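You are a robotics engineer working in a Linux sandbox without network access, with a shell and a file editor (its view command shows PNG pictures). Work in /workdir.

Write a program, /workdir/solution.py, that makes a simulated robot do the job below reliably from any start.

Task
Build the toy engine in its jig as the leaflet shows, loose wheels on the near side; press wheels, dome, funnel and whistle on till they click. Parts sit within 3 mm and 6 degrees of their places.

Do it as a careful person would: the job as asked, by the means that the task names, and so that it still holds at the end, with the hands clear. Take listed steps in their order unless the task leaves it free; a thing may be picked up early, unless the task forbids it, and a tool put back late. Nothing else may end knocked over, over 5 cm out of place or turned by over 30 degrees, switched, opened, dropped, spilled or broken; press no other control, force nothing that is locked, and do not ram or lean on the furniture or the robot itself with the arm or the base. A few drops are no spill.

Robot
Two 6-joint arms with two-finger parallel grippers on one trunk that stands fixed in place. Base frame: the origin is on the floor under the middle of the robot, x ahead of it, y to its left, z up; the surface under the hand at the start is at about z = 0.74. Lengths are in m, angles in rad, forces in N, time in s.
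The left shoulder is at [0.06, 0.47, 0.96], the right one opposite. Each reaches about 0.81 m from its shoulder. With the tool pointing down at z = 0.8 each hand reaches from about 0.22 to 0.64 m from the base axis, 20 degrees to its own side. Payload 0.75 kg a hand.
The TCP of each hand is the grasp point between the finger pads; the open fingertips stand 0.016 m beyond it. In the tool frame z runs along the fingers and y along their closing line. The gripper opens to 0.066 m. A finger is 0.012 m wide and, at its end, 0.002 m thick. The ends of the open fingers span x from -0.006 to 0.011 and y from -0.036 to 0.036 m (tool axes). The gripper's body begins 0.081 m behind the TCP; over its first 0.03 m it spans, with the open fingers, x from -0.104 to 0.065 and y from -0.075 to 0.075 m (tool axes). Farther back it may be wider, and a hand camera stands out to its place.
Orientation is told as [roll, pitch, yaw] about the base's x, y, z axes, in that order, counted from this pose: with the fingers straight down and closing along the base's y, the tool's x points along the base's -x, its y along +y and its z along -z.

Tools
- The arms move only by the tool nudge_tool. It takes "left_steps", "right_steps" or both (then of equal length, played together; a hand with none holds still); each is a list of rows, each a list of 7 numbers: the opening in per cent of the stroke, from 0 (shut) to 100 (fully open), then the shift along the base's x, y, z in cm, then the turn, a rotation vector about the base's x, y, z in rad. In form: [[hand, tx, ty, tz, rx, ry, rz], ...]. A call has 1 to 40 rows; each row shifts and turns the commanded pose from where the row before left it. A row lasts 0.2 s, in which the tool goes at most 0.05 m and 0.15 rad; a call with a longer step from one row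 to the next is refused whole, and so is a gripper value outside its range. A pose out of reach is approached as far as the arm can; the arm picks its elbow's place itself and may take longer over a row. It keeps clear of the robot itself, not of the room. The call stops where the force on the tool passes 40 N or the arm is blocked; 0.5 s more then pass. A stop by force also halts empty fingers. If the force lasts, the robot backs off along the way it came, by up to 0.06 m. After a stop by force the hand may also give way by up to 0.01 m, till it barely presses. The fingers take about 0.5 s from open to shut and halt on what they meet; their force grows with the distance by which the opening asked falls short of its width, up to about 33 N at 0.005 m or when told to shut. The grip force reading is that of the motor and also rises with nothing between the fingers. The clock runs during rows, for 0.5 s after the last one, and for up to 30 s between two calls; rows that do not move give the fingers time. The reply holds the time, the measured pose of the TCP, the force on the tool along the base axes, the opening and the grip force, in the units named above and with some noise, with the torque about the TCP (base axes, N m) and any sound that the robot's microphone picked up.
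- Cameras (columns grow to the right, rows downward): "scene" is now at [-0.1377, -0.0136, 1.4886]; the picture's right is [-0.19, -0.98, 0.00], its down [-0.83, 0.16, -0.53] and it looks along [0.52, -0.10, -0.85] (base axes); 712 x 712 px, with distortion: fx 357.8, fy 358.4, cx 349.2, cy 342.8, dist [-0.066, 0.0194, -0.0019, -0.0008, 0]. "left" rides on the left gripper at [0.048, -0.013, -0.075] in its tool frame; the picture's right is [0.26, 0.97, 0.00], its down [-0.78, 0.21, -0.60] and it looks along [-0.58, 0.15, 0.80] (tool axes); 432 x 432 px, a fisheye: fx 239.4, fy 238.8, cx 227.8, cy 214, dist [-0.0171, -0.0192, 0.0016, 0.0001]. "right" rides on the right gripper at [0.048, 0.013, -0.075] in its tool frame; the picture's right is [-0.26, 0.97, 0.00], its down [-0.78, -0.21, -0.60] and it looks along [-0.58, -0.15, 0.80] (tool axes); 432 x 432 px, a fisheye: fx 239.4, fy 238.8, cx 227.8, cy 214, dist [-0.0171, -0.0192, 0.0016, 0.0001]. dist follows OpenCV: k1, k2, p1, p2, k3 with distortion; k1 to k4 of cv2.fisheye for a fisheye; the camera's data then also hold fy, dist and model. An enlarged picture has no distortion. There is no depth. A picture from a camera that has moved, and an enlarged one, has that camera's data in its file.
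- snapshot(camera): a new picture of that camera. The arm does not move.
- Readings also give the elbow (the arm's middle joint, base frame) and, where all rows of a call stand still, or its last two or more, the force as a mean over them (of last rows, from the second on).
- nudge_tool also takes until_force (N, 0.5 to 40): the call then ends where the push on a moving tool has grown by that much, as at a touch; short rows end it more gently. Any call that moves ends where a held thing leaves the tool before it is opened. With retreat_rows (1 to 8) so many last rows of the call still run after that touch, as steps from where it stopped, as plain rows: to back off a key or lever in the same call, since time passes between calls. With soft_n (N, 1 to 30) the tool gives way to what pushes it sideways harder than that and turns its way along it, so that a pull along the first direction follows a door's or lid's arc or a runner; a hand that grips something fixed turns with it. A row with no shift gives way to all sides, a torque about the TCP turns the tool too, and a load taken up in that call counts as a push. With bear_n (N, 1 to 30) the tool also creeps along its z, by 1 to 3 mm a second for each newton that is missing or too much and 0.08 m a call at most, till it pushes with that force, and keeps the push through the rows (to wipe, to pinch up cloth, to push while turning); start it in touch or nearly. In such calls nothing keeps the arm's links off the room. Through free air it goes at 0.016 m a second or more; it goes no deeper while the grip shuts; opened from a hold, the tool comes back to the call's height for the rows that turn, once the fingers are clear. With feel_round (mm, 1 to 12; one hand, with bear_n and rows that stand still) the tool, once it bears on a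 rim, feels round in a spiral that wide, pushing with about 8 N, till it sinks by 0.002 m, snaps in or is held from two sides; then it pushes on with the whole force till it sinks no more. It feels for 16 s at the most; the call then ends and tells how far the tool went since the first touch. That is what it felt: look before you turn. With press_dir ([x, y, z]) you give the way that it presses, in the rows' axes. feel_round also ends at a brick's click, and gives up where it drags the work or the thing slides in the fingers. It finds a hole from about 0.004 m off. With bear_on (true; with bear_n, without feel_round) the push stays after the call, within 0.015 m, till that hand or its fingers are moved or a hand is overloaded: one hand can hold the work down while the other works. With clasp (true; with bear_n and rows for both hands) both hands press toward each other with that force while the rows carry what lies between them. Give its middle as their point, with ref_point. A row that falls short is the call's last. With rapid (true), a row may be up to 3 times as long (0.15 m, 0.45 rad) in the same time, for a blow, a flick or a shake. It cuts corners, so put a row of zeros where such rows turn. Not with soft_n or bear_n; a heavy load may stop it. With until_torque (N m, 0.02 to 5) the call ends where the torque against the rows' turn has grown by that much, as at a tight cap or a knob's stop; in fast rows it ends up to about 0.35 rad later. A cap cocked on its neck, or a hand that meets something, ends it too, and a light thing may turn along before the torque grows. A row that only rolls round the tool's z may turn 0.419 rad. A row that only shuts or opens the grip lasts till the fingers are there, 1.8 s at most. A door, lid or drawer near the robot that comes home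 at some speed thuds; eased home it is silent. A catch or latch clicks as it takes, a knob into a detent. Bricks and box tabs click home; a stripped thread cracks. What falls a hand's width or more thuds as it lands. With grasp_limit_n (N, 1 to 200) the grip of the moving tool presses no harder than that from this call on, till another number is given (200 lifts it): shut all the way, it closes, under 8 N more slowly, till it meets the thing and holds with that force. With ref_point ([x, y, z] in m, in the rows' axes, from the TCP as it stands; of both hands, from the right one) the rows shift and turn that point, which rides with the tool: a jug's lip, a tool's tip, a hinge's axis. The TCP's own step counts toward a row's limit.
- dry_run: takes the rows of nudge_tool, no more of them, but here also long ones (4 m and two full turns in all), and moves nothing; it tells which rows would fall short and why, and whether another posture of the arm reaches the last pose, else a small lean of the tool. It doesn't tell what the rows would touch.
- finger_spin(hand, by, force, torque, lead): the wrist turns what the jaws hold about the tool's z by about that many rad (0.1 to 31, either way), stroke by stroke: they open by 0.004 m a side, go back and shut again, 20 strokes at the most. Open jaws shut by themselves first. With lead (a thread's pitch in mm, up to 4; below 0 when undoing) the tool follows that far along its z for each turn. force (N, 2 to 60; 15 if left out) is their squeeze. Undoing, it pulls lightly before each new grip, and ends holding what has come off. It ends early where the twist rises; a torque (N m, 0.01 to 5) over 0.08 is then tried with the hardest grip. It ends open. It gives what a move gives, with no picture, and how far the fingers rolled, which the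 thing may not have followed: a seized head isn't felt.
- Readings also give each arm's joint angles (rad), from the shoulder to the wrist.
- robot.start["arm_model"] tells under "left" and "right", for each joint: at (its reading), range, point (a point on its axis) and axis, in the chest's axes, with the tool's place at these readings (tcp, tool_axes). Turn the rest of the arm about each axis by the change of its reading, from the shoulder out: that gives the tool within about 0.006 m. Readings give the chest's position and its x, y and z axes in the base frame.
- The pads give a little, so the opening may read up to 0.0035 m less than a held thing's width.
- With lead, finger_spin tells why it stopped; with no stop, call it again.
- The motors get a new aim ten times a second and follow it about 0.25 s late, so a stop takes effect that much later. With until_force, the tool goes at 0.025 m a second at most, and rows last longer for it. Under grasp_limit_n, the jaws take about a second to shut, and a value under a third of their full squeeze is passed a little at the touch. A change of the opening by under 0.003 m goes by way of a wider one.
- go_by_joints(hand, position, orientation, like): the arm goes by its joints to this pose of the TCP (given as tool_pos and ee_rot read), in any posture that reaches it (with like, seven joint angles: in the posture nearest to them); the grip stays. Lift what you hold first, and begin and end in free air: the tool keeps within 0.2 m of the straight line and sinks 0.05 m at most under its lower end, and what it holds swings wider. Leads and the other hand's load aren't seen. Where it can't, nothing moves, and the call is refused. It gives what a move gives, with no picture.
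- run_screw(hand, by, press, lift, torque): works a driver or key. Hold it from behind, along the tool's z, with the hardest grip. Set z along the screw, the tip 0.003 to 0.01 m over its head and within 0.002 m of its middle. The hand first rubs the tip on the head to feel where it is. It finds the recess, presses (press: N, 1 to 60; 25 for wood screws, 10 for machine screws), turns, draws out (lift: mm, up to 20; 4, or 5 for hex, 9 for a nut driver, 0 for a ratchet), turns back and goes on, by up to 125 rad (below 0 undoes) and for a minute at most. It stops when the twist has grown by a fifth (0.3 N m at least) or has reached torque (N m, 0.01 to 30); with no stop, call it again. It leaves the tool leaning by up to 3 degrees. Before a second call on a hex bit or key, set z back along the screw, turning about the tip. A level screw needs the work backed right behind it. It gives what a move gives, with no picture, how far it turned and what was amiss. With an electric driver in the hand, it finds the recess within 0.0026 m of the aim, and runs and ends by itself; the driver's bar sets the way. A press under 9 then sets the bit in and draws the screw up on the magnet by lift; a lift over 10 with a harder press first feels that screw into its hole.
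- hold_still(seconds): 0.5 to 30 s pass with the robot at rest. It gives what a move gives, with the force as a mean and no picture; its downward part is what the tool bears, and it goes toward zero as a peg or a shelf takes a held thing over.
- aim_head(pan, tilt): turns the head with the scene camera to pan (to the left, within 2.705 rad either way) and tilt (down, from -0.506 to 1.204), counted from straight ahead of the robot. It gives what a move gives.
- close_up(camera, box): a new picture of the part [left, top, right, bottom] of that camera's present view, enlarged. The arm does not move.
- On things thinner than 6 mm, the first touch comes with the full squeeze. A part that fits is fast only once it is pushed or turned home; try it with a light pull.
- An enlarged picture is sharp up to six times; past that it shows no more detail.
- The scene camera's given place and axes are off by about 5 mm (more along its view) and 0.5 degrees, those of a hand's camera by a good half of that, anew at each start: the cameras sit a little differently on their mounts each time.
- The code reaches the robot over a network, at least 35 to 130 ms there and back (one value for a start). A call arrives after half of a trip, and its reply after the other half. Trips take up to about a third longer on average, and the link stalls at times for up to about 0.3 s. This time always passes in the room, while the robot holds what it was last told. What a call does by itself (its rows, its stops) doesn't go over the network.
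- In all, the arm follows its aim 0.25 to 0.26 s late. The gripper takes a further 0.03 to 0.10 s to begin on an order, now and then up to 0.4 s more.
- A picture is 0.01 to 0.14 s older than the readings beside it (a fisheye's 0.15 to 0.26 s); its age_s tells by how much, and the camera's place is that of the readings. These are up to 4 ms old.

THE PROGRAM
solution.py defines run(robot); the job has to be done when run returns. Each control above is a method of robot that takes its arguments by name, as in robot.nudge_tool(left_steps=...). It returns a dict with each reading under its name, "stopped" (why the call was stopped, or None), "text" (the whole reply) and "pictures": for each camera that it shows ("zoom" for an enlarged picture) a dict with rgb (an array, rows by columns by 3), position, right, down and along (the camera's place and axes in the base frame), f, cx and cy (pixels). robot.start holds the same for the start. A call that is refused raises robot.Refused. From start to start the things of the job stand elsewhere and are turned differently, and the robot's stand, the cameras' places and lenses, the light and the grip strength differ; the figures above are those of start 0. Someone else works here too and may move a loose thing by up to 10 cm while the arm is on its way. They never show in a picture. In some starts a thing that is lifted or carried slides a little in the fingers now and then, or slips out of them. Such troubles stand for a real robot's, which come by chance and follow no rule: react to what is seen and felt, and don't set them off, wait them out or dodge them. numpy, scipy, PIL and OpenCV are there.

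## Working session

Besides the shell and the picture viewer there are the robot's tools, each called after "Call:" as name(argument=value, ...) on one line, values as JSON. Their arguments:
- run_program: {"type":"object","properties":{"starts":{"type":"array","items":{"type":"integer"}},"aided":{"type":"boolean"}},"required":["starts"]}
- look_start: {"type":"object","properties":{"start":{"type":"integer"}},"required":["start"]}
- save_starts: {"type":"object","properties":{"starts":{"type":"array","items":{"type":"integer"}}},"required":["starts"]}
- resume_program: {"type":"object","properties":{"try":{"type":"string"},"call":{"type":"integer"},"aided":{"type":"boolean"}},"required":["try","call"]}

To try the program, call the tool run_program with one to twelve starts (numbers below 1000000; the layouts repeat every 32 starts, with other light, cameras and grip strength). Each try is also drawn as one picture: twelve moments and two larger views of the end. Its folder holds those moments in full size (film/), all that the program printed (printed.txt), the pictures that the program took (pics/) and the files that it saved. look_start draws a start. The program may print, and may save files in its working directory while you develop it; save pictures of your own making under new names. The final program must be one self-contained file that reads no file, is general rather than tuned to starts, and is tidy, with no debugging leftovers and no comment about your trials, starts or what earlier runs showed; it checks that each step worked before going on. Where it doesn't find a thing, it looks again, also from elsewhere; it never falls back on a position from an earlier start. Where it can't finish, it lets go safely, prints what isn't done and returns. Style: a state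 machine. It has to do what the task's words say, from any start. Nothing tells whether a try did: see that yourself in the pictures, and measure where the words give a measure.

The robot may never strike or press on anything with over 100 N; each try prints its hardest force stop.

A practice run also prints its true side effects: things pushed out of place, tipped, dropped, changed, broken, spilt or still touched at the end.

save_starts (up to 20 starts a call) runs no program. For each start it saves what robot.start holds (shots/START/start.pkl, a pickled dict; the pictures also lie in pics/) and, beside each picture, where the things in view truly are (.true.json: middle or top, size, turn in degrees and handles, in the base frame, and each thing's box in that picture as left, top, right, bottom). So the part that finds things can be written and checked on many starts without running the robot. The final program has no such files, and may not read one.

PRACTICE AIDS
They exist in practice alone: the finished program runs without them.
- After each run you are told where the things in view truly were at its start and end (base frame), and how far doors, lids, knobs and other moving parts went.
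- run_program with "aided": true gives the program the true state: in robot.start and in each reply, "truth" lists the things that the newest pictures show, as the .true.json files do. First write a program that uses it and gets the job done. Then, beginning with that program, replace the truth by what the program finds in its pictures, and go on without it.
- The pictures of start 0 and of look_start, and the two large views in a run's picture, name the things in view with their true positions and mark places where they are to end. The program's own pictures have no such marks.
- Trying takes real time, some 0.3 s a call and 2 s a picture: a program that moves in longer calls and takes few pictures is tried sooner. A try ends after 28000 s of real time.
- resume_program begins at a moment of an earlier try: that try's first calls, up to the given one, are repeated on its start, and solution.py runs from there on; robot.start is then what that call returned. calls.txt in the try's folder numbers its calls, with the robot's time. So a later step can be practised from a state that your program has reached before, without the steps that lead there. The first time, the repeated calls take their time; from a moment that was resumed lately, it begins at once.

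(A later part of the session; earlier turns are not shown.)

```bash
cd /workdir; cat src/f_world.py; cat src/h_eyes.py
```

```text
# ----------------------------------------------------------------------------- the table

class Thing:
    """One part, where it is believed to be; once it is on the engine, with the step that put it there."""

    def __init__(self, kind, place):
        self.kind, self.pose, self.step, self.clicked, self.relays = kind, place, None, False, 0

    @property
    def bodies(self):
        return self.kind.bodies(self.pose)

    @property
    def middle(self):
        return apply(self.pose, self.kind.middle)

    @property
    def upright(self):
        return (abs(self.pose[2, 2]) if self.kind.flips else self.pose[2, 2]) > 0.95


class World:
    """The jig, the leaflet and the parts that have been found."""

    def __init__(self):
        self.jig, self.leaflet, self.things, self.latest = None, None, [], None

    def fixtures(self):
        leaflet = [] if self.leaflet is None else [Body(LEAFLET, self.leaflet, "white")]
        return [Body(STAND, np.eye(4), "black")] + leaflet

    def engine(self, without=None):
        return [Body(JIG, self.jig, "wood")] + [body for thing in self.things if thing.step and thing is not without
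                                                for body in thing.bodies]

    def engine_before(self, step):
        """The engine as it will stand when a step's turn has come."""
        return [Body(JIG, self.jig, "wood")] + [body for done in STEPS[:STEPS.index(step)] for body in done.kind.bodies(self.jig @ done.place)]

    def part_of(self, step):
        return next((thing for thing in self.things if thing.step is step), None)

    def axle_of(self, wheel_step):
        return self.part_of(next(step for step in STEPS if step.kind is AXLE and step.y == wheel_step.y))

    def lacks(self, step):
        return self.part_of(step) is None

    def loose_things(self):
        return [thing for thing in self.things if not thing.step]

    def unsecured(self):
        """The parts on the engine that nothing holds there yet."""
        held = [part for wheel in self.things if wheel.kind is WHEEL and wheel.clicked for part in (wheel, self.axle_of(wheel.step))]
        return [thing for thing in self.things if thing.step and not thing.clicked and thing not in held
                and (thing.kind in (AXLE, WHEEL, *CAPS) or thing is self.latest)]

    def loose(self, without=None):
        return [body for thing in self.loose_things() if thing is not without for body in thing.bodies]

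    def bodies(self, without=None):
        return self.fixtures() + self.engine(without) + self.loose(without)

    def missing(self):
        """The kinds of the parts that have not been found, one entry a part."""
        return list((Counter(step.kind for step in STEPS) - Counter(thing.kind for thing in self.things)).elements())

    def mat_points(self):
        return self.jig[:3, 3] + np.mgrid[-0.2:0.2:0.008, -0.55:0.55:0.008, 0:1].reshape(3, -1).T


class Ground:
    """Views from one eye, laid flat on a stretch of the table, in which parts are found by their colours."""

    STEP = 1.5 * MM

    def __init__(self, views, low, high, known):
        self.views, self.eye, self.low = views, views[0].eye, np.asarray(low, float)
        rows, columns = np.mgrid[low[0]:high[0]:self.STEP, low[1]:high[1]:self.STEP]
        grid = np.stack([rows, columns, np.full(rows.shape, TABLE)], -1)
        self.open = np.zeros(rows.shape, np.uint8)
        self.chances = {colour: np.zeros(rows.shape, np.float32) for colour in COLOURS[1:]}
        for view in views:
            pixels = view.project(grid)
            fresh = view.shows(pixels, 2) & (self.open == 0)
            self.open[fresh] = 1
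            for colour, chance in self.chances.items():
                chance[fresh] = sample(view.chance(colour), pixels[fresh])
        self.guesses = {}
        self.cover(known)

    def cells(self, points):
        """The column and row on which the eye sees each point."""
        drop = np.maximum(self.eye[2] - points[:, 2:], 0.01)
        return ((self.eye + (points - self.eye) * (self.eye[2] - TABLE) / drop)[:, :2] - self.low)[:, ::-1] / self.STEP

    def paint(self, canvas, body, value, origin=(0, 0)):
        for corners in body.shape.corners:
            outline = cv2.convexHull(((self.cells(apply(body.pose, corners)) - origin) * 8).round().astype(np.int32))
            cv2.fillConvexPoly(canvas, outline, value, shift=3)

    def cover(self, bodies):
        """Leaves out what these bodies hide."""
        hidden = np.zeros_like(self.open)
        for body in bodies:
            self.paint(hidden, body, 1)
        self.open &= 1 - cv2.dilate(hidden, np.ones((3, 3), np.uint8))

    def hidden(self, thing):
        """Whether most of a part would not show."""
        mask = np.zeros_like(self.open)
        for body in thing.bodies:
            self.paint(mask, body, 1)
        return (mask & self.open).sum() <= 0.5 * mask.sum()

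    def patches(self, colour):
        mask = cv2.morphologyEx((self.chances[colour] > 0.5) * self.open, cv2.MORPH_OPEN, np.ones((3, 3), np.uint8))
        return [tuple(stats) for stats in cv2.connectedComponentsWithStats(mask)[2][1:] if 35 < stats[4] < 30000]

    def fit(self, kind, place, patch):
        """Slides the part's silhouette over a patch. Gives the area explained, its share of the whole, and the pose."""
        cells = self.cells(apply(place, kind.corners))
        origin = np.floor(cells.min(0)) - 4
        labels = np.zeros((np.ceil(cells.max(0)) + 5 - origin).astype(int)[::-1], np.uint8)
        for label, body in enumerate(kind.bodies(place), 1):
            self.paint(labels, body, label, origin)
        around = cv2.dilate(labels, np.ones((7, 7), np.uint8)).astype(bool) & (labels == 0)
        margin = np.maximum(np.array(labels.shape[::-1]) - patch[2:4], 0) + 5
        corner, size = np.array(patch[:2]) - margin, np.array(patch[2:4]) + 2 * margin

        def window(image):
            return cv2.warpAffine(image, np.c_[np.eye(2), -corner], tuple(map(int, size)), flags=cv2.INTER_NEAREST)

        def slide(image, template):
            return cv2.matchTemplate(image, template.astype(np.float32), cv2.TM_CCORR)

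        seen = window(self.open).astype(np.float32)
        gain = -slide(seen * window(self.chances[kind.colour]), around)
        for label, (_, colour) in enumerate(kind.pieces, 1):
            gain += slide(seen * (1.7 * window(self.chances[colour]) - 0.7), labels == label)
        _, best, _, at = cv2.minMaxLoc(gain)
        share = best / max(slide(seen, labels > 0)[at[::-1]], 0.5 * np.count_nonzero(labels))
        nearer = 1 - kind.height / 2 / (self.eye[2] - TABLE)
        return best, share, shifted(place, np.r_[(corner + at - origin)[::-1] * self.STEP * nearer, 0])

    def guess(self, kind, patch, fallen):
        if (kind, patch, fallen) not in self.guesses:
            centre = np.r_[self.low + (np.array(patch[:2]) + np.array(patch[2:4]) / 2)[::-1] * self.STEP, TABLE]
            centre[:2] += (self.eye - centre)[:2] * kind.height / 2 / (self.eye[2] - TABLE)
            count = 6 if kind is CAB else 30 if kind is PLATE else 12
            turns = [(0, [0] if kind.round else np.arange(count) * 2 * np.pi / kind.turns / count)]
            turns += [(rest, np.arange(24) * np.pi / 12) for rest in range(1, len(kind.rests) if fallen else 0)]
            fits = [self.fit(kind, pose(centre, rot(Z * yaw)) @ kind.rests[rest], patch) for rest, yaws in turns for yaw in yaws]
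            self.guesses[kind, patch, fallen] = self.fit(kind, max(fits, key=lambda fit: fit[0])[2], patch)
        return self.guesses[kind, patch, fallen]

    def match(self, thing, hiders):
        views = [view for view in self.views if view.shows(view.project(thing.middle), -20)]
        return Match(views or self.views, thing.bodies, hiders, thing.middle, spread_of((3 * MM, 3 * MM, 0), (0, 0, 0.1)))

    def confirms(self, thing, hiders):
        """Whether a part still lies where it was."""
        match = self.match(thing, hiders)
        return match.score > 0.62 and np.abs(match.amounts).max() < 2.5

    def find(self, kinds, hiders, fallen=False):
        """The parts of these kinds that show, best explained first, each confirmed by its edges."""
        kinds, found, refused = list(kinds), [], set()
        while True:
            guesses = [(*self.guess(kind, patch, fallen), kind, patch) for kind in dict.fromkeys(kinds)
                       for patch in self.patches(kind.colour) if (kind, patch) not in refused]
            guesses = [guess for guess in guesses if guess[1] > 0.3]
            if not guesses:
                return found
            _, _, place, kind, patch = max(guesses, key=lambda guess: guess[0] * guess[1])
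            thing = Thing(kind, place)
            match = self.match(thing, hiders + [body for other in found for body in other.bodies])
            if match.score < 0.62:
                refused.add((kind, patch))
                continue
            thing.pose = match.motion @ place
            found.append(thing)
            kinds.remove(kind)
            self.cover(thing.bodies)


# ----------------------------------------------------------------------------- seeing

class Bore:
    """A wheel seen so closely that it hides everything but what shows through its hole."""

    colour = "wood"

    def __init__(self, place):
        self.pose = place

    def hides(self, eye, points, skin=0):
        eye, points = apply(inv(self.pose), eye), apply(inv(self.pose), points)
        crossings = [eye + (points - eye) * ((depth - eye[2]) / (points - eye)[:, 2:]).clip(0, 1) for depth in (0.7 * MM, 11.3 * MM)]
        return np.linalg.norm(np.array(crossings)[..., :2], axis=-1).max(0) > 4.15 * MM


class Eyes:
    """Keeps the world up to date with the head camera and the hands' cameras."""

    def __init__(self, link, world):
        self.link, self.world, self.mats = link, world, {}

    def head_view(self):
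        view = View(self.link.call("snapshot", camera="scene")["pictures"]["scene"])
        view.balance(self.world.mat_points())
        return view

    def enlarged(self, camera, whole, point, radius):
        """A camera's enlarged view of a ball about a point."""
        half = np.clip(whole.focal[0] * radius / norm(point - whole.eye), 36, whole.size.min() / 2)
        u, v = whole.project(point).clip(half, whole.size - half)
        box = [int(u - half), int(v - half), int(u + half), int(v + half)]
        view = View(self.link.call("close_up", camera=camera, box=box)["pictures"]["zoom"])
        view.pose, view.mat, view.fingers = whole.pose @ inv(whole.given) @ view.pose, whole.mat, whole.fingers
        if camera == "scene":
            view.balance(self.world.mat_points(), whole.mat)
        return view

    def find_jig(self):
        """Finds the jig and the leaflet behind it. Tells whether the jig was there."""
        world, ahead = self.world, 0.7 * self.link.readings["head pan, tilt"][0]
        world.jig = pose((0.48, ahead, TABLE))
        whole = self.head_view()
        for offset in (0, 0.08, -0.08, 0.18, -0.18):
            world.jig = pose((0.48, ahead + offset, TABLE))
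            world.jig = Match([whole], world.engine(), [], world.jig[:3, 3], spread_of((0.05, 0.05, 0), (0, 0, 0.03))).motion @ world.jig
            close = self.enlarged("scene", whole, world.jig[:3, 3] + Z * 0.05, 0.19)
            match = Match([close], world.engine(), [], world.jig[:3, 3], spread_of((0.005, 0.005, 0), (0, 0, 0.02)))
            if match.score > 0.6:
                world.jig = match.motion @ world.jig
                break
        else:
            return False
        guesses = [shifted(world.jig, np.array([x, y, 0])) for x in (0.2, 0.3) for y in (-0.07, 0.07)]
        matches = [(Match([whole], [Body(LEAFLET, guess, "white")], world.engine(), guess[:3, 3],
                          spread_of((0.04, 0.04, 0), (0, 0, 0.15))), guess) for guess in guesses]
        match, guess = max(matches, key=lambda pair: pair[0].score)
        world.leaflet = match.motion @ guess
        return True

    def survey(self, fallen):
        """Checks each loose part with the head camera, and looks for those that are not where they were."""
        world, whole, jig = self.world, self.head_view(), self.world.jig[:3, 3]
        views = [self.enlarged("scene", whole, np.array([x, jig[1] + y, TABLE]), radius)
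                 for x, radius in ((0.63, 0.25), (0.36, 0.26)) for y in (0, 0.38, -0.38)]
        ground = Ground(views, jig[:2] - (0.245, 0.62), jig[:2] + (0.37, 0.62), world.fixtures() + world.engine())
        unseen = [thing for thing in world.loose_things() if ground.hidden(thing)]
        gone = [thing for thing in world.loose_things() if thing not in unseen and not ground.confirms(thing, world.bodies(thing))]
        world.things = [thing for thing in world.things if thing not in gone + unseen]
        ground.cover(world.loose())
        for thing in ground.find(world.missing() + [other.kind for other in world.unsecured()], world.bodies(), fallen):
            thing.relays = max([other.relays for other in gone if other.kind is thing.kind], default=0)
            if thing.kind not in world.missing():
                self.forget_fallen(thing.kind, self.enlarged("scene", whole, jig + Z * 0.04, 0.13))
            world.things.append(thing)
        for thing in unseen:
            if thing.kind in world.missing() and all(norm(thing.middle - other.middle) > 0.02 for other in world.things):
                world.things.append(thing)

    def forget_fallen(self, kind, view):
        """A part too many lies on the table: takes the one that shows the least off the engine."""
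        def showing(thing):
            return Match([view], thing.bodies, self.world.bodies(thing), thing.middle, spread_of(1 * MM, 0)).score

        self.world.things.remove(min((thing for thing in self.world.unsecured() if thing.kind is kind), key=showing))

    def hand_view(self, arm):
        self.link.call("hold_still", seconds=0.5)
        arm.read()
        view = View(self.link.call("snapshot", camera=arm.hand)["pictures"][arm.hand])
        view.ride(arm)
        view.balance(self.world.mat_points(), self.mats.get(arm.hand))
        self.mats[arm.hand] = view.mat
        return view

    def sight_engine(self, arm, view, without=None):
        """Matches the engine and learns from it. Gives the motion from where it is believed to be to where it is seen."""
        doubt = 2 * arm.calibration.camera_doubt(arm.hand, arm.q) + np.diag(np.repeat([0.8 * MM, 0.003], 3) ** 2)
        match = Match([view], self.world.engine(without), view.fingers + self.world.loose() + (without.bodies if without else []),
                      view.eye, np.linalg.cholesky(doubt))
        if match.score < 0.55 or match.count < 40:
            return None
        seen = inv(match.motion) @ view.pose
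        arm.calibration.add_sighting(arm.hand, arm.q, seen, match.covariance)
        view.ride(arm)
        return view.pose @ inv(seen)

    @staticmethod
    def sight_fingers(arm, view):
        """Learns the camera's mount from how it sees the fingers."""
        view.pose = arm.calibration.mount(arm.hand)
        match = Match([view], finger_bodies(np.eye(4), arm.gap), [], view.eye, spread_of(3 * MM, 0.005))
        if match.score > 0.6:
            arm.calibration.add_mount(arm.hand, inv(match.motion) @ view.pose, match.covariance)

    def locate(self, view, thing, spread, least=0.62):
        """Matches a part where it is believed to be. Tells whether it was there."""
        match = Match([view], thing.bodies, view.fingers + self.world.bodies(thing), thing.middle, spread)
        if match.score < least or match.count < 15:
            return False
        thing.pose = match.motion @ thing.pose
        return True

    def locate_loose(self, arm, view, thing, shift, turn):
        height = np.sqrt(arm.calibration.camera_doubt(arm.hand, arm.q)[2, 2] + (0.5 * MM) ** 2)
        return self.locate(view, thing, spread_of((shift, shift, height), (0, 0, 0 if thing.kind.round and thing.upright else turn)))

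    def search(self, view, point, radius, kinds, fallen, without=None):
        """The parts of some kinds that a hand's view shows about a point, beside those that are known."""
        known = view.fingers + self.world.bodies(without)
        return Ground([view], point[:2] - radius, point[:2] + radius, known).find(kinds, known, fallen)

    def sight_held(self, view, load):
        """Matches the part in the fingers and learns how it is held. Tells whether it was there."""
        tool, place = load.arm.tool, load.place
        for slide, swing in ((1.5 * MM, 0.03), (5 * MM, 0.2)):
            spread = np.kron(np.eye(2), tool[:3, :3]) @ spread_of((slide, 0.7 * MM, slide), (0.02, swing, 0.02))
            match = Match([view], load.thing.kind.bodies(place), view.fingers + self.world.bodies(load.thing),
                          apply(tool, (PAD_MIDDLE, 0, FINGERTIP - 3 * MM)), spread, plain=load.thing.kind is AXLE)
            if match.score > (0.45 if match.plain else 0.65):
                load.hold = inv(match.motion @ place) @ tool
                return True
        return False

    def sight_axle(self, view, axle, pieces, tilt, least):
        """Matches an axle in its slot, where it tips over the chassis' far edge. Tells whether it was there."""
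        motions = np.array([[0.6 * MM, 0, 0, 0, 0, 0], [tilt * 0.015, 0, 0, 0, tilt, 0], [0, 0.4 * MM, 0, 0, 0, 0],
                            [0, 0, 0, 0, 0, 0.01], [0, 0, 0.2 * MM, 0, 0, 0]]).T
        match = Match([view], axle.bodies[pieces], view.fingers + self.world.bodies(axle),
                      apply(self.world.jig, (0.02, axle.step.y, 0.028)), np.kron(np.eye(2), self.world.jig[:3, :3]) @ motions, plain=True)
        if match.score > least:
            axle.pose = match.motion @ axle.pose
        return match.score > least

    def sight_through_wheel(self, load, axle):
        """Matches the held wheel's hole and the axle's end that shows in it. Tells whether that end was there."""
        view = self.enlarged(load.arm.hand, self.hand_view(load.arm), apply(load.place, WHEEL.middle), 0.013)
        hole = Match([view], [Body(WHEEL_FACE, load.place, "red")], [], load.place[:3, 3], spread_of(0.6 * MM, 0), plain=True)
        if hole.score > 0.5:
            load.hold = inv(hole.motion @ load.place) @ load.arm.tool
        end = Match([view], axle.bodies[1:], [Bore(load.place)], apply(axle.pose, Z * AXLE.height),
                    spread_of((0.2 * MM, 0.8 * MM, 1.2 * MM), 0), plain=True)
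        if end.score > 0.45:
            axle.pose = end.motion @ axle.pose
        return end.score > 0.45
```

```bash
cd /workdir; cat src/g_plan.py
```

```text
# ----------------------------------------------------------------------------- planning

PARKING = {hand: pose((0.25, side * 0.55, 1.12), DOWN) for hand, side in zip(HANDS, (1, -1))}
LEANS = (0, 12, 24, 30, 36, 45, 54, 63, 78, 90, 102, 117, 126, 135, 145, 160, 180)
BACK = pose(-Z * 0.03)
LIFT = 0.04
FOREARM_CLUSTER = Cluster([Body(Shape().box((-35, 35), (-35, 35), (-300, 0)), np.eye(4))])


def hand_bodies(tool, gap):
    return finger_bodies(tool, gap) + [Body(PALM, tool)]


@functools.cache
def hand_cluster(gap_in_mm):
    return Cluster(hand_bodies(np.eye(4), gap_in_mm * MM))


@functools.cache
def finger_cluster(side):
    return Cluster([Body(FINGERS[side], np.eye(4))])


@functools.cache
def part_cluster(kind):
    return Cluster(kind.bodies(np.eye(4)))


HAND_CORNERS = hand_cluster(50).corners[ConvexHull(hand_cluster(50).corners).vertices]


class Grasp:
    """Where the hand is in a part's frame, how wide it is on its way there, and how wide once it lets go."""

    def __init__(self, tool, width, opening, lean=0.0, cost=0.0):
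        self.tool, self.width, self.opening, self.lean, self.cost = tool, width, opening, lean, cost
        self.release = min(opening, max(width + 4 * MM, opening - 7 * MM))

    @property
    def sliding(self):
        """The same grasp where the table bears the part's weight."""
        return Grasp(self.tool, self.width, self.opening, self.lean)

    def slid(self, tool):
        return Grasp(tool, self.width, self.opening, self.lean, self.cost)


def grasp_at(kind, grip, lean, skew=0.0, roll=0.0):
    """A grip taken with the hand leaning about the closing line; None unless just the pads touch the part."""
    part, across = part_cluster(kind), np.cross(grip.closing, Z)
    askew = rot(Z * skew) @ rot(across * roll)
    closing, along = askew @ grip.closing, askew @ rot(grip.closing * lean) @ -Z
    turn = np.c_[np.cross(closing, along), closing, along]
    point = grip.point(lean) + Z * (len(grip.band) - 1) * grip.width / 2 * abs(np.tan(roll))
    tool = pose(point - turn @ (PAD_MIDDLE, 0, FINGERTIP - grip.depth), turn)

    def clear(gap, back):
        return part.clearance(hand_cluster(round(gap / MM)), tool @ pose(-Z * back), 0.01) > 1.4 * MM

    def touches(side):
        return part.clearance(finger_cluster(side), shifted(tool, Z * 2 * MM) @ pose(Y * side * (grip.width / 2 - 3 * MM)), 0.01) < 0

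    openings = np.minimum(grip.width + np.array([11, 18, 25]) * MM, FULL_GAP)
    opening = next((gap for gap in openings if all(clear(gap - 2 * MM, back) for back in (0, 0.008, 0.018, 0.03))), None)
    if opening and (all(map(touches, FINGERS)) if skew or roll else clear(grip.width + 4 * MM, 0)):
        return Grasp(tool, grip.width, opening, lean, grip.cost + 3 * np.hypot(skew, roll))


@functools.cache
def grasps_of(kind):
    leans = {side * lean for lean in LEANS for side in (1, -1) if lean < (110 if kind.flips else 180)} | {0 if kind.flips else 180}
    rolls = (0, 18 * DEG, -18 * DEG) if kind in (BOILER, SMOKEBOX) else (0,)
    return list(filter(None, (grasp_at(kind, grip, lean * DEG, 0, roll) for grip in kind.grips for lean in sorted(leans) for roll in rolls
                              if not roll or grip.closing is Y)))


@functools.cache
def askew_grasps_of(kind):
    """Grasps that are not square to the part's faces: good enough to fetch it from the edge of the reach."""
    skews, rolls = ((0, 9, -9), (0, 5.5, -5.5)) if kind is PLATE else ((0, 14, -14, 26, -26), (0, 10, -10, 24, -24))
    angles = itertools.product((24, -24, 36, -36, 45, -45, 54, -54), skews[:1 if kind.round else None], rolls)
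    return list(filter(None, (grasp_at(kind, grip, *np.radians(turns)) for turns in angles for grip in kind.grips
                              if 0 < np.hypot(*turns[1:]) < 30)))


def strain(q):
    """A cost for postures near the joints' limits or with a stretched elbow; infinite out of reach."""
    room = np.minimum(q - JOINT_RANGE[0], JOINT_RANGE[1] - q) - (0.12, 0.025, 0.27, 0.12, 0.1, 0.12)
    cost = (np.maximum(0, 1 - room / (0.3, 0.12, 0.5, 0.8, 0.35, 0.6)) ** 2) @ (1, 1, 4, 1, 1.5, 1)
    return np.where((room > 0).all(-1), cost + 0.05 * np.abs(q[..., 5]), np.inf)


def lean_costs(tools):
    """A cost for a leaning hand; infinite where it lies nearly flat or touches the table."""
    lean = np.arccos(np.clip(-tools[..., 2, 2], -1, 1))
    height = (tools[..., 2, :3] @ HAND_CORNERS.T).min(-1) + tools[..., 2, 3] - TABLE
    return np.where((lean < 72 * DEG) & (height > 1.1 * MM), (lean / 0.8) ** 2, np.inf)


def posture_costs(arm, tools, lift):
    """What poses of the hand cost on a bare table, if it also has to get to where the lift takes it."""
    costs = lean_costs(tools)
    possible = np.isfinite(costs)
    costs[possible] += np.maximum(strain(arm.reach(tools[possible])), 0.5 * strain(arm.reach(pose(lift) @ tools[possible])))
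    return costs


class Choice:
    """A pose of a part at which an arm can hold it with a grasp."""

    def __init__(self, cost, arm, grasp, place):
        self.cost, self.arm, self.grasp, self.place = cost, arm, grasp, place
        self.tool = place @ grasp.tool


class Options:
    """The ways to hold a part at one of some poses, by pairs of an arm and a grasp.

    Each pair has a cheap lower bound on its cost; its clearance is only worked out when asked for."""

    def __init__(self, planner, pairs, places, lift, fitting):
        self.planner, self.pairs, self.places, self.lift, self.fitting = planner, pairs, places, lift, fitting
        self.costs = np.array([[grasp.cost / 2] * len(places) for _, grasp in pairs])
        for arm in planner.arms:
            if own := [k for k, pair in enumerate(pairs) if pair[0] is arm]:
                self.costs[own] += posture_costs(arm, places @ np.array([[pairs[k][1].tool] for k in own]), lift)
        self.bounds, self.choices = self.costs.min(1), {}

    def sweep(self, choice):
        """The hand's gap and its poses at the part, on its way back, and on its way in from the side."""
        tools = [choice.tool, choice.tool @ BACK] + ([] if self.lift[2] else [shifted(choice.tool, self.lift)])
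        return choice.grasp.release if self.fitting else choice.grasp.opening, tools

    def best(self, k):
        if k not in self.choices:
            (arm, grasp), best = self.pairs[k], Choice(np.inf, *self.pairs[k], self.places[0])
            for i in np.argsort(self.costs[k]):
                if self.costs[k, i] >= best.cost:
                    break
                choice = Choice(self.costs[k, i], arm, grasp, self.places[i])
                choice.cost += self.planner.crowding(arm, *self.sweep(choice))
                best = min(best, choice, key=lambda option: option.cost)
            self.choices[k] = best
        return self.choices[k]

    def ranked(self, count, extra=0.0):
        """The best few choices, each with its cost plus the extra one of its pair."""
        found, extra = [], np.broadcast_to(extra, self.bounds.shape)
        for k in np.argsort(self.bounds + extra):
            if self.bounds[k] + extra[k] >= (found[count - 1][0] if len(found) >= count else np.inf):
                break
            if np.isfinite(self.best(k).cost):
                found = sorted(found + [(self.best(k).cost + extra[k], k)])
        return [self.best(k) for _, k in found[:count]]

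    def least(self):
        return min([choice.cost for choice in self.ranked(1)], default=np.inf)

    def takes(self, kind, rest):
        """The best few choices with which the part could be set down in a rest."""
        tools = pose(Z * TABLE) @ rest @ kind.symmetries @ np.array([[grasp.tool] for _, grasp in self.pairs])
        return self.ranked(10, lean_costs(tools).min(1))


class Plan:
    """A part is to be picked and then fitted for a step, or slid against a part that is to be raked out, or else set down."""

    def __init__(self, cost, thing, pick, put, step=None, raked=None):
        self.cost, self.thing, self.pick, self.put, self.step, self.raked = cost, thing, pick, put, step, raked


def cheapest(options):
    return min((option for option in options if option and np.isfinite(option.cost)), key=lambda option: option.cost, default=None)


class Planner:
    """Chooses grasps, places and ways among some bodies that stand on the table."""

    def __init__(self, world, arms, bodies):
        self.world, self.arms, self.obstacles = world, arms, Cluster(bodies)

    def clearance(self, arm, cluster, q, limit):
        """How far the hand and the forearm keep from things, and how high the hand's lowest point is."""
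        tool = arm.calibration.tool(arm.hand, q)
        forearm = pose(tool[:3, 3] - tool[:3, 2] * HAND_LENGTH, about_z(q[0]) @ about_y(q[1] + q[2]))
        room = self.obstacles.clearance(cluster, tool, limit)
        if forearm[2, 3] < TABLE + 0.3:
            room = min(room, self.obstacles.clearance(FOREARM_CLUSTER, forearm, limit))
        return room, (cluster.corners @ tool[2, :3]).min() + tool[2, 3] - TABLE

    def crowding(self, arm, gap, tools):
        """What it costs that things come near the hand in these poses; infinite if they touch."""
        room = 0.01
        for q in arm.reach(np.array(tools)):
            room = self.clearance(arm, hand_cluster(round(gap / MM)), q, room)[0] if np.isfinite(q).all() else 0
            if room < 0.8 * MM:
                return np.inf
        return 3 * (1 - room / 0.01) ** 3

    def picks(self, kind, place, pairs=None):
        return Options(self, pairs or list(itertools.product(self.arms, grasps_of(kind))), place @ kind.symmetries, Z * LIFT, False)

    def fetches(self, thing):
        """The picks for setting a part down elsewhere: square ones, or askew ones if there is no other way."""
        picks = self.picks(thing.kind, thing.pose)
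        if picks.least() > 6 and (askew := askew_grasps_of(thing.kind)):
            return self.picks(thing.kind, thing.pose, picks.pairs + list(itertools.product(self.arms, askew)))
        return picks

    def fits(self, step, pairs=None):
        pairs = pairs or list(itertools.product(self.arms, grasps_of(step.kind)))
        places = pose(Z * step.short) @ self.world.jig @ step.place @ step.kind.symmetries
        options = Options(self, pairs, places, step.entry * (step.catches[0] + 0.012 - step.short), True)
        if step.kind is WHEEL:
            options.bounds += [0 if 20 * DEG < grasp.lean < 40 * DEG else np.inf for _, grasp in pairs]
        return options

    def spots(self, kind, rest):
        """Poses at which a part can be set down clear of everything else, and what their crowding costs."""
        grid = self.world.jig[:3, 3] + np.mgrid[-0.2:0.2:0.02, -0.45:0.46:0.025, 0:1].reshape(3, -1).T
        radius = np.linalg.norm(apply(rest, kind.corners)[:, :2], axis=1).max()
        room = np.min([self.obstacles.distances(grid + Z * height) for height in (0.004, 0.11)], axis=0) - radius
        turns = [pose(rotation=rot(Z * yaw)) @ rest for yaw in np.arange(12) * np.pi / 6]
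        turns = turns[:1] if kind.round and abs(rest[2, 2]) > 0.99 else turns
        free = np.flatnonzero((room > (-0.07 if kind is PLATE else 0.018)) & (grid[:, 0] > 0.25))
        free = free[::len(free) * len(turns) // 2500 + 1]
        return (np.array([pose(grid[k]) @ turn for k in free for turn in turns]).reshape(-1, 4, 4),
                np.repeat(2 * (1 - room[free].clip(0, 0.07) / 0.07) ** 2, len(turns)))

    def relay(self, thing, takes, onward, rest):
        """A plan that sets the part down in a rest with one of the takes, where one of the onward choices gets at it."""
        kind, legs = thing.kind, [takes] + ([onward] if onward else [])
        spots, crowding = self.spots(kind, rest)
        if not takes or not len(spots):
            return None
        places = spots[:, None] @ kind.symmetries
        bounds = [np.array([end.cost + posture_costs(end.arm, places @ end.grasp.tool, Z * LIFT).min(1) for end in leg]) for leg in legs]
        totals, best = crowding + sum(bound.min(0) for bound in bounds), None
        roomy = (k for k in np.argsort(totals) if np.isfinite(totals[k]) and self.room(kind, spots[k]) > 0.014)
        for k in itertools.islice(roomy, 50):
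            if best and totals[k] > best.cost - 0.1:
                break
            ways = [cheapest(Plan(leg[i].cost + at.cost, thing, leg[i], at) for i in np.argsort(bound[:, k])[:2]
                             for at in self.picks(kind, spots[k], [(leg[i].arm, leg[i].grasp)]).ranked(1))
                    for leg, bound in zip(legs, bounds)]
            if all(ways):
                best = cheapest([best, Plan(crowding[k] + sum(way.cost for way in ways), thing, ways[0].pick, ways[0].put)])
        return best

    def direct(self, thing, puts, step=None):
        """The best plan that puts the part in place with the grasp that picks it."""
        picks, best = self.picks(thing.kind, thing.pose), None
        for k in np.argsort(picks.bounds + puts.bounds):
            if picks.bounds[k] + puts.bounds[k] >= (best.cost if best else np.inf):
                break
            if np.isfinite(picks.best(k).cost):
                best = cheapest([best, Plan(picks.best(k).cost + puts.best(k).cost, thing, picks.best(k), puts.best(k), step)])
        return best

    def room(self, kind, place):
        """How far a part at a pose keeps from things; none if its middle is too near the table's edge."""
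        x, y, _ = apply(place, kind.middle) - self.world.jig[:3, 3]
        return self.obstacles.clearance(part_cluster(kind), place, 0.02) if abs(x) < 0.21 and abs(y) < 0.5 else -1.0

    def strokes(self, plate, start, thing, margin):
        """Plans that slide the footplate lengthwise from a pose, so that its end pushes a part to where it can be picked."""
        ahead = apply(inv(start), thing.middle)
        direction, pairs = start[:3, 0] * np.sign(ahead[0]), [(arm, grasp.sliding) for arm in self.arms for grasp in grasps_of(PLATE)]
        gap = ((apply(thing.pose, thing.kind.corners) - start[:3, 3]) @ direction).min() - PLATE.corners[:, 0].max()
        shorter = np.inf
        for push in np.arange(0.04, 0.25, 0.025) if abs(ahead[1]) < 0.024 and -2 * MM < gap < 0.08 else ():
            moved, stroke = shifted(thing.pose, direction * push), direction * (gap + push)
            if min(self.room(PLATE, start), self.room(PLATE, shifted(start, stroke))) < margin or self.room(thing.kind, moved) < 2 * MM:
                return
            ends = Options(self, pairs, shifted(start, stroke) @ PLATE.symmetries, -stroke, False).ranked(1)
            if not ends:
                return
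            end, fetch = ends[0], self.picks(thing.kind, moved).least()
            yield Plan(end.cost + 0.7 * fetch + 0.3 * min(shorter, 8) + 40 * abs(ahead[1]), plate,
                       Choice(end.cost, end.arm, end.grasp, shifted(end.place, -stroke)), end, raked=thing)
            shorter = fetch

    def detour(self, thing, puts):
        """The best plan that sets the part down on the way to its place, upright if one move can do that."""
        kind, picks, onward = thing.kind, self.fetches(thing), puts.ranked(6)
        rests = kind.rests[:1] + [rest for rest in kind.rests[1:] if not thing.upright and abs(rest[2, 2] - thing.pose[2, 2]) > 0.5]
        for targets, rest in itertools.product((onward, []), rests) if onward else ():
            if relay := self.relay(thing, picks.takes(kind, rest), targets, rest):
                relay.cost += 2 + 3 * thing.relays + (0 if targets else 20)
                return relay
        return None

    def pinches(self, step):
        """The best way to pinch a wheelset: one fingertip on top of the far wheel, the other at the near hub."""
        choices = []
        for arm, lean, side in itertools.product(self.arms, np.arange(-35, 36, 5) * DEG, (1, -1)):
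            turn = rot(X * lean) @ rot(-Y * 19.5 * DEG) @ rot(Z * side * np.pi / 2) @ DOWN
            tip = np.array([PAD_MIDDLE, np.sign(turn[0, 1]) * FULL_GAP / 2, FINGERTIP])
            tread = self.world.jig @ pose((0.025, step.y, AXLE_HEIGHT * MM), rot(X * lean)) @ pose(Z * 0.022)
            tool = pose(tread[:3, 3] - self.world.jig[:3, :3] @ turn @ tip, self.world.jig[:3, :3] @ turn)
            cost = posture_costs(arm, tool[None], tread[:3, 2] * 0.03)[0] + (lean / 0.6) ** 2
            if np.isfinite(cost):
                cost += self.crowding(arm, FULL_GAP, [tool, shifted(tool, tread[:3, 2] * 0.025)])
                choices.append(Choice(cost, arm, Grasp(inv(tread) @ tool, FULL_GAP, FULL_GAP), tread))
        return cheapest(choices)

    def raised(self, arm, cluster, q, level):
        """The posture in which the hand's lowest point is up at a level, drawn in as far as the reach needs."""
        tool = arm.calibration.tool(arm.hand, q)
        lift = Z * max(0, level - self.clearance(arm, cluster, q, 0)[1])
        inward = unit((SHOULDERS[arm.hand] - tool[:3, 3] + tool[:3, 2] * HAND_LENGTH) * (1, 1, 0))
        options = arm.reach(np.array([shifted(tool, lift + inward * pull) for pull in np.arange(0, 0.25, 0.01)]))
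        return next((option for option in options if option[2] > min(q[2], 0.55)), q + (0, -2 * lift[2], 0, 0, 0, 0))

    def route(self, arm, cluster, goal, margin):
        """Postures that lead the hand to the goal over everything in between."""
        ends = [(arm.calibration.tool(arm.hand, q)[:3, 3], self.clearance(arm, cluster, q, margin)[0]) for q in (arm.q, goal)]

        def shortfall(q):
            place = arm.calibration.tool(arm.hand, q)[:3, 3]
            room, height = self.clearance(arm, cluster, q, margin)
            return min([margin] + [room + 0.2 * norm(place - end) for end, room in ends]) - min(room, height + 0.01) - 2 * MM

        routes = []
        for level in (0.085, 0.13, 0.18, 0.23, 0.29):
            knots = [arm.q] + [self.raised(arm, cluster, q, level) for q in (arm.q, goal)] + [goal]
            path = [q for a, b in zip(knots, knots[1:]) for q in np.linspace(a, b, int(norm((b - a) * (5, 5, 4, 2, 2, 1)) / 0.15) + 2)]
            routes.append((max(map(shortfall, path)), knots[1:]))
            if routes[-1][0] <= 0:
                break
        return min(routes, key=lambda route: route[0])[1]


def first(plans):
    return next(filter(None, plans), None)


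def plan_step(world, arms, step):
    """The next thing to do for a step: fit a part, bring one into reach, or clear away what is in the way."""
    planners = {thing: Planner(world, arms, world.bodies(thing)) for thing in world.loose_things() if thing.kind is step.kind}
    best = cheapest(planner.direct(thing, planner.fits(step), step) for thing, planner in planners.items())
    for thing, planner in planners.items():
        if not best or best.cost > planner.picks(thing.kind, thing.pose).least() + planner.fits(step).least() + 3:
            best = cheapest([best, planner.detour(thing, planner.fits(step))])
    bare = Planner(world, arms, world.fixtures() + world.engine())
    for thing, planner in planners.items():
        for options in (lambda among: among.fits(step), lambda among: among.fetches(thing))[:1 if best else 2]:
            free = options(bare)
            if options(planner).least() > free.least() + 2.5:
                gap, tools = free.sweep(free.ranked(1)[0])
                if plan := plan_clearing(world, arms, [thing], [body for tool in tools for body in hand_bodies(tool, gap)]):
                    return plan
    return best or first(plan_raking(world, arms, thing) for thing in planners if bare.fetches(thing).least() > 8)


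def in_the_way(world, spared, sweep):
    """The loose parts that some bodies would touch."""
    cluster = Cluster(sweep)
    return [thing for thing in world.loose_things() if thing not in spared
            and cluster.clearance(part_cluster(thing.kind), thing.pose, 0.01) < 4 * MM]


def plan_clearing(world, arms, spared, sweep):
    """A plan that takes a loose part out of the way of some bodies."""
    shadow = [Body(body.shape, shifted(body.pose, -Z * drop)) for body in sweep for drop in (0, 0.04)]
    return first(plan_removal(world, arms, thing, shadow) for thing in in_the_way(world, spared, sweep) if thing.relays < 3)


def plan_removal(world, arms, thing, shunned=(), takes=None):
    """A plan that sets a part down where it is in nobody's way and can be picked when its turn comes."""
    picks, step = Planner(world, arms, world.bodies(thing)).fetches(thing), last_step(thing.kind)
    onward = Planner(world, arms, world.fixtures() + world.engine_before(step)).fits(step).ranked(6)
    apron = [Body(APRON, world.jig)] if any(map(world.lacks, STEPS[:6])) else []
    later = Planner(world, arms, world.bodies(thing) + world.engine_before(step) + apron + list(shunned))
    return first(later.relay(thing, takes or picks.takes(thing.kind, rest), targets, rest) for rest in thing.kind.rests for targets in (onward, []))


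def plan_raking(world, arms, thing):
    """The next thing to do so that the footplate pushes a part out of where no hand gets at it."""
    plate = first(other for other in world.loose_things() if other.kind is PLATE and other is not thing and other.upright)
    if not plate or thing.relays > 3:
        return None
    bare = Planner(world, arms, world.fixtures() + world.engine())
    stuck = [other for other in world.loose_things() if other is thing or bare.fetches(other).least() > 8]
    crowded = Planner(world, arms, world.fixtures() + world.engine() + [body for other in stuck for body in other.bodies])
    plans = [(plan.cost - 3, True, plan) for plan in bare.strokes(plate, plate.pose, thing, 2 * MM)]
    for side, turn, aside in itertools.product((1, -1), np.arange(-36, 37, 12) * DEG, (0, 0.016, -0.016)):
        line = pose(np.r_[thing.middle[:2], TABLE], rot(Z * (side * np.pi / 2 + turn)))
        starts = (line @ pose((-back, aside, 0)) for back in np.arange(0.14, 0.24, 0.01))
        if (start := next((start for start in starts if crowded.room(PLATE, start) > 0.008), None)) is not None:
            plans += [(plan.cost, False, plan) for plan in bare.strokes(plate, start, thing, 0.007)]
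    ranking = []
    for cost, ready, plan in sorted((row for row in plans if np.isfinite(row[0])), key=lambda row: row[0])[:40]:
        strokes = np.linspace(0, plan.put.place[:3, 3] - plan.pick.place[:3, 3], 5)
        sweep = [body for stroke in strokes for body in hand_bodies(shifted(plan.pick.tool, stroke), FULL_GAP)
                 + PLATE.bodies(shifted(plan.pick.place, stroke)) + thing.kind.bodies(shifted(thing.pose, stroke))]
        blockers = in_the_way(world, stuck + [plate], sweep)
        ranking.append((cost + 1.5 * len(blockers), ready, plan, sweep if blockers else None))
    planner = Planner(world, arms, world.bodies(plate))
    return first(plan_clearing(world, arms, stuck + [plate], sweep) if sweep else plan if ready
                 else first(way(plate, planner.picks(PLATE, plan.pick.place)) for way in (planner.direct, planner.detour))
                 for _, ready, plan, sweep in sorted(ranking, key=lambda row: row[0])[:12])


def plan_ahead(world, arms, step):
    """A plan that fetches a part from where the growing engine would shut it in, while the footplate is still at hand."""
    now = Planner(world, arms, world.fixtures() + world.engine())
    for thing in world.loose_things():
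        if thing.kind is not step.kind and thing.relays < 3:
            later = Planner(world, arms, world.fixtures() + world.engine_before(last_step(thing.kind))).picks(thing.kind, thing.pose).least()
            if later > 2 and later > min(now.picks(thing.kind, thing.pose).least() + 2, 8):
                plan = plan_removal(world, arms, thing) if later > 8 or not thing.relays else None
                if plan := plan or later > 8 and step.kind is PLATE and plan_raking(world, arms, thing):
                    return plan
    return None
```

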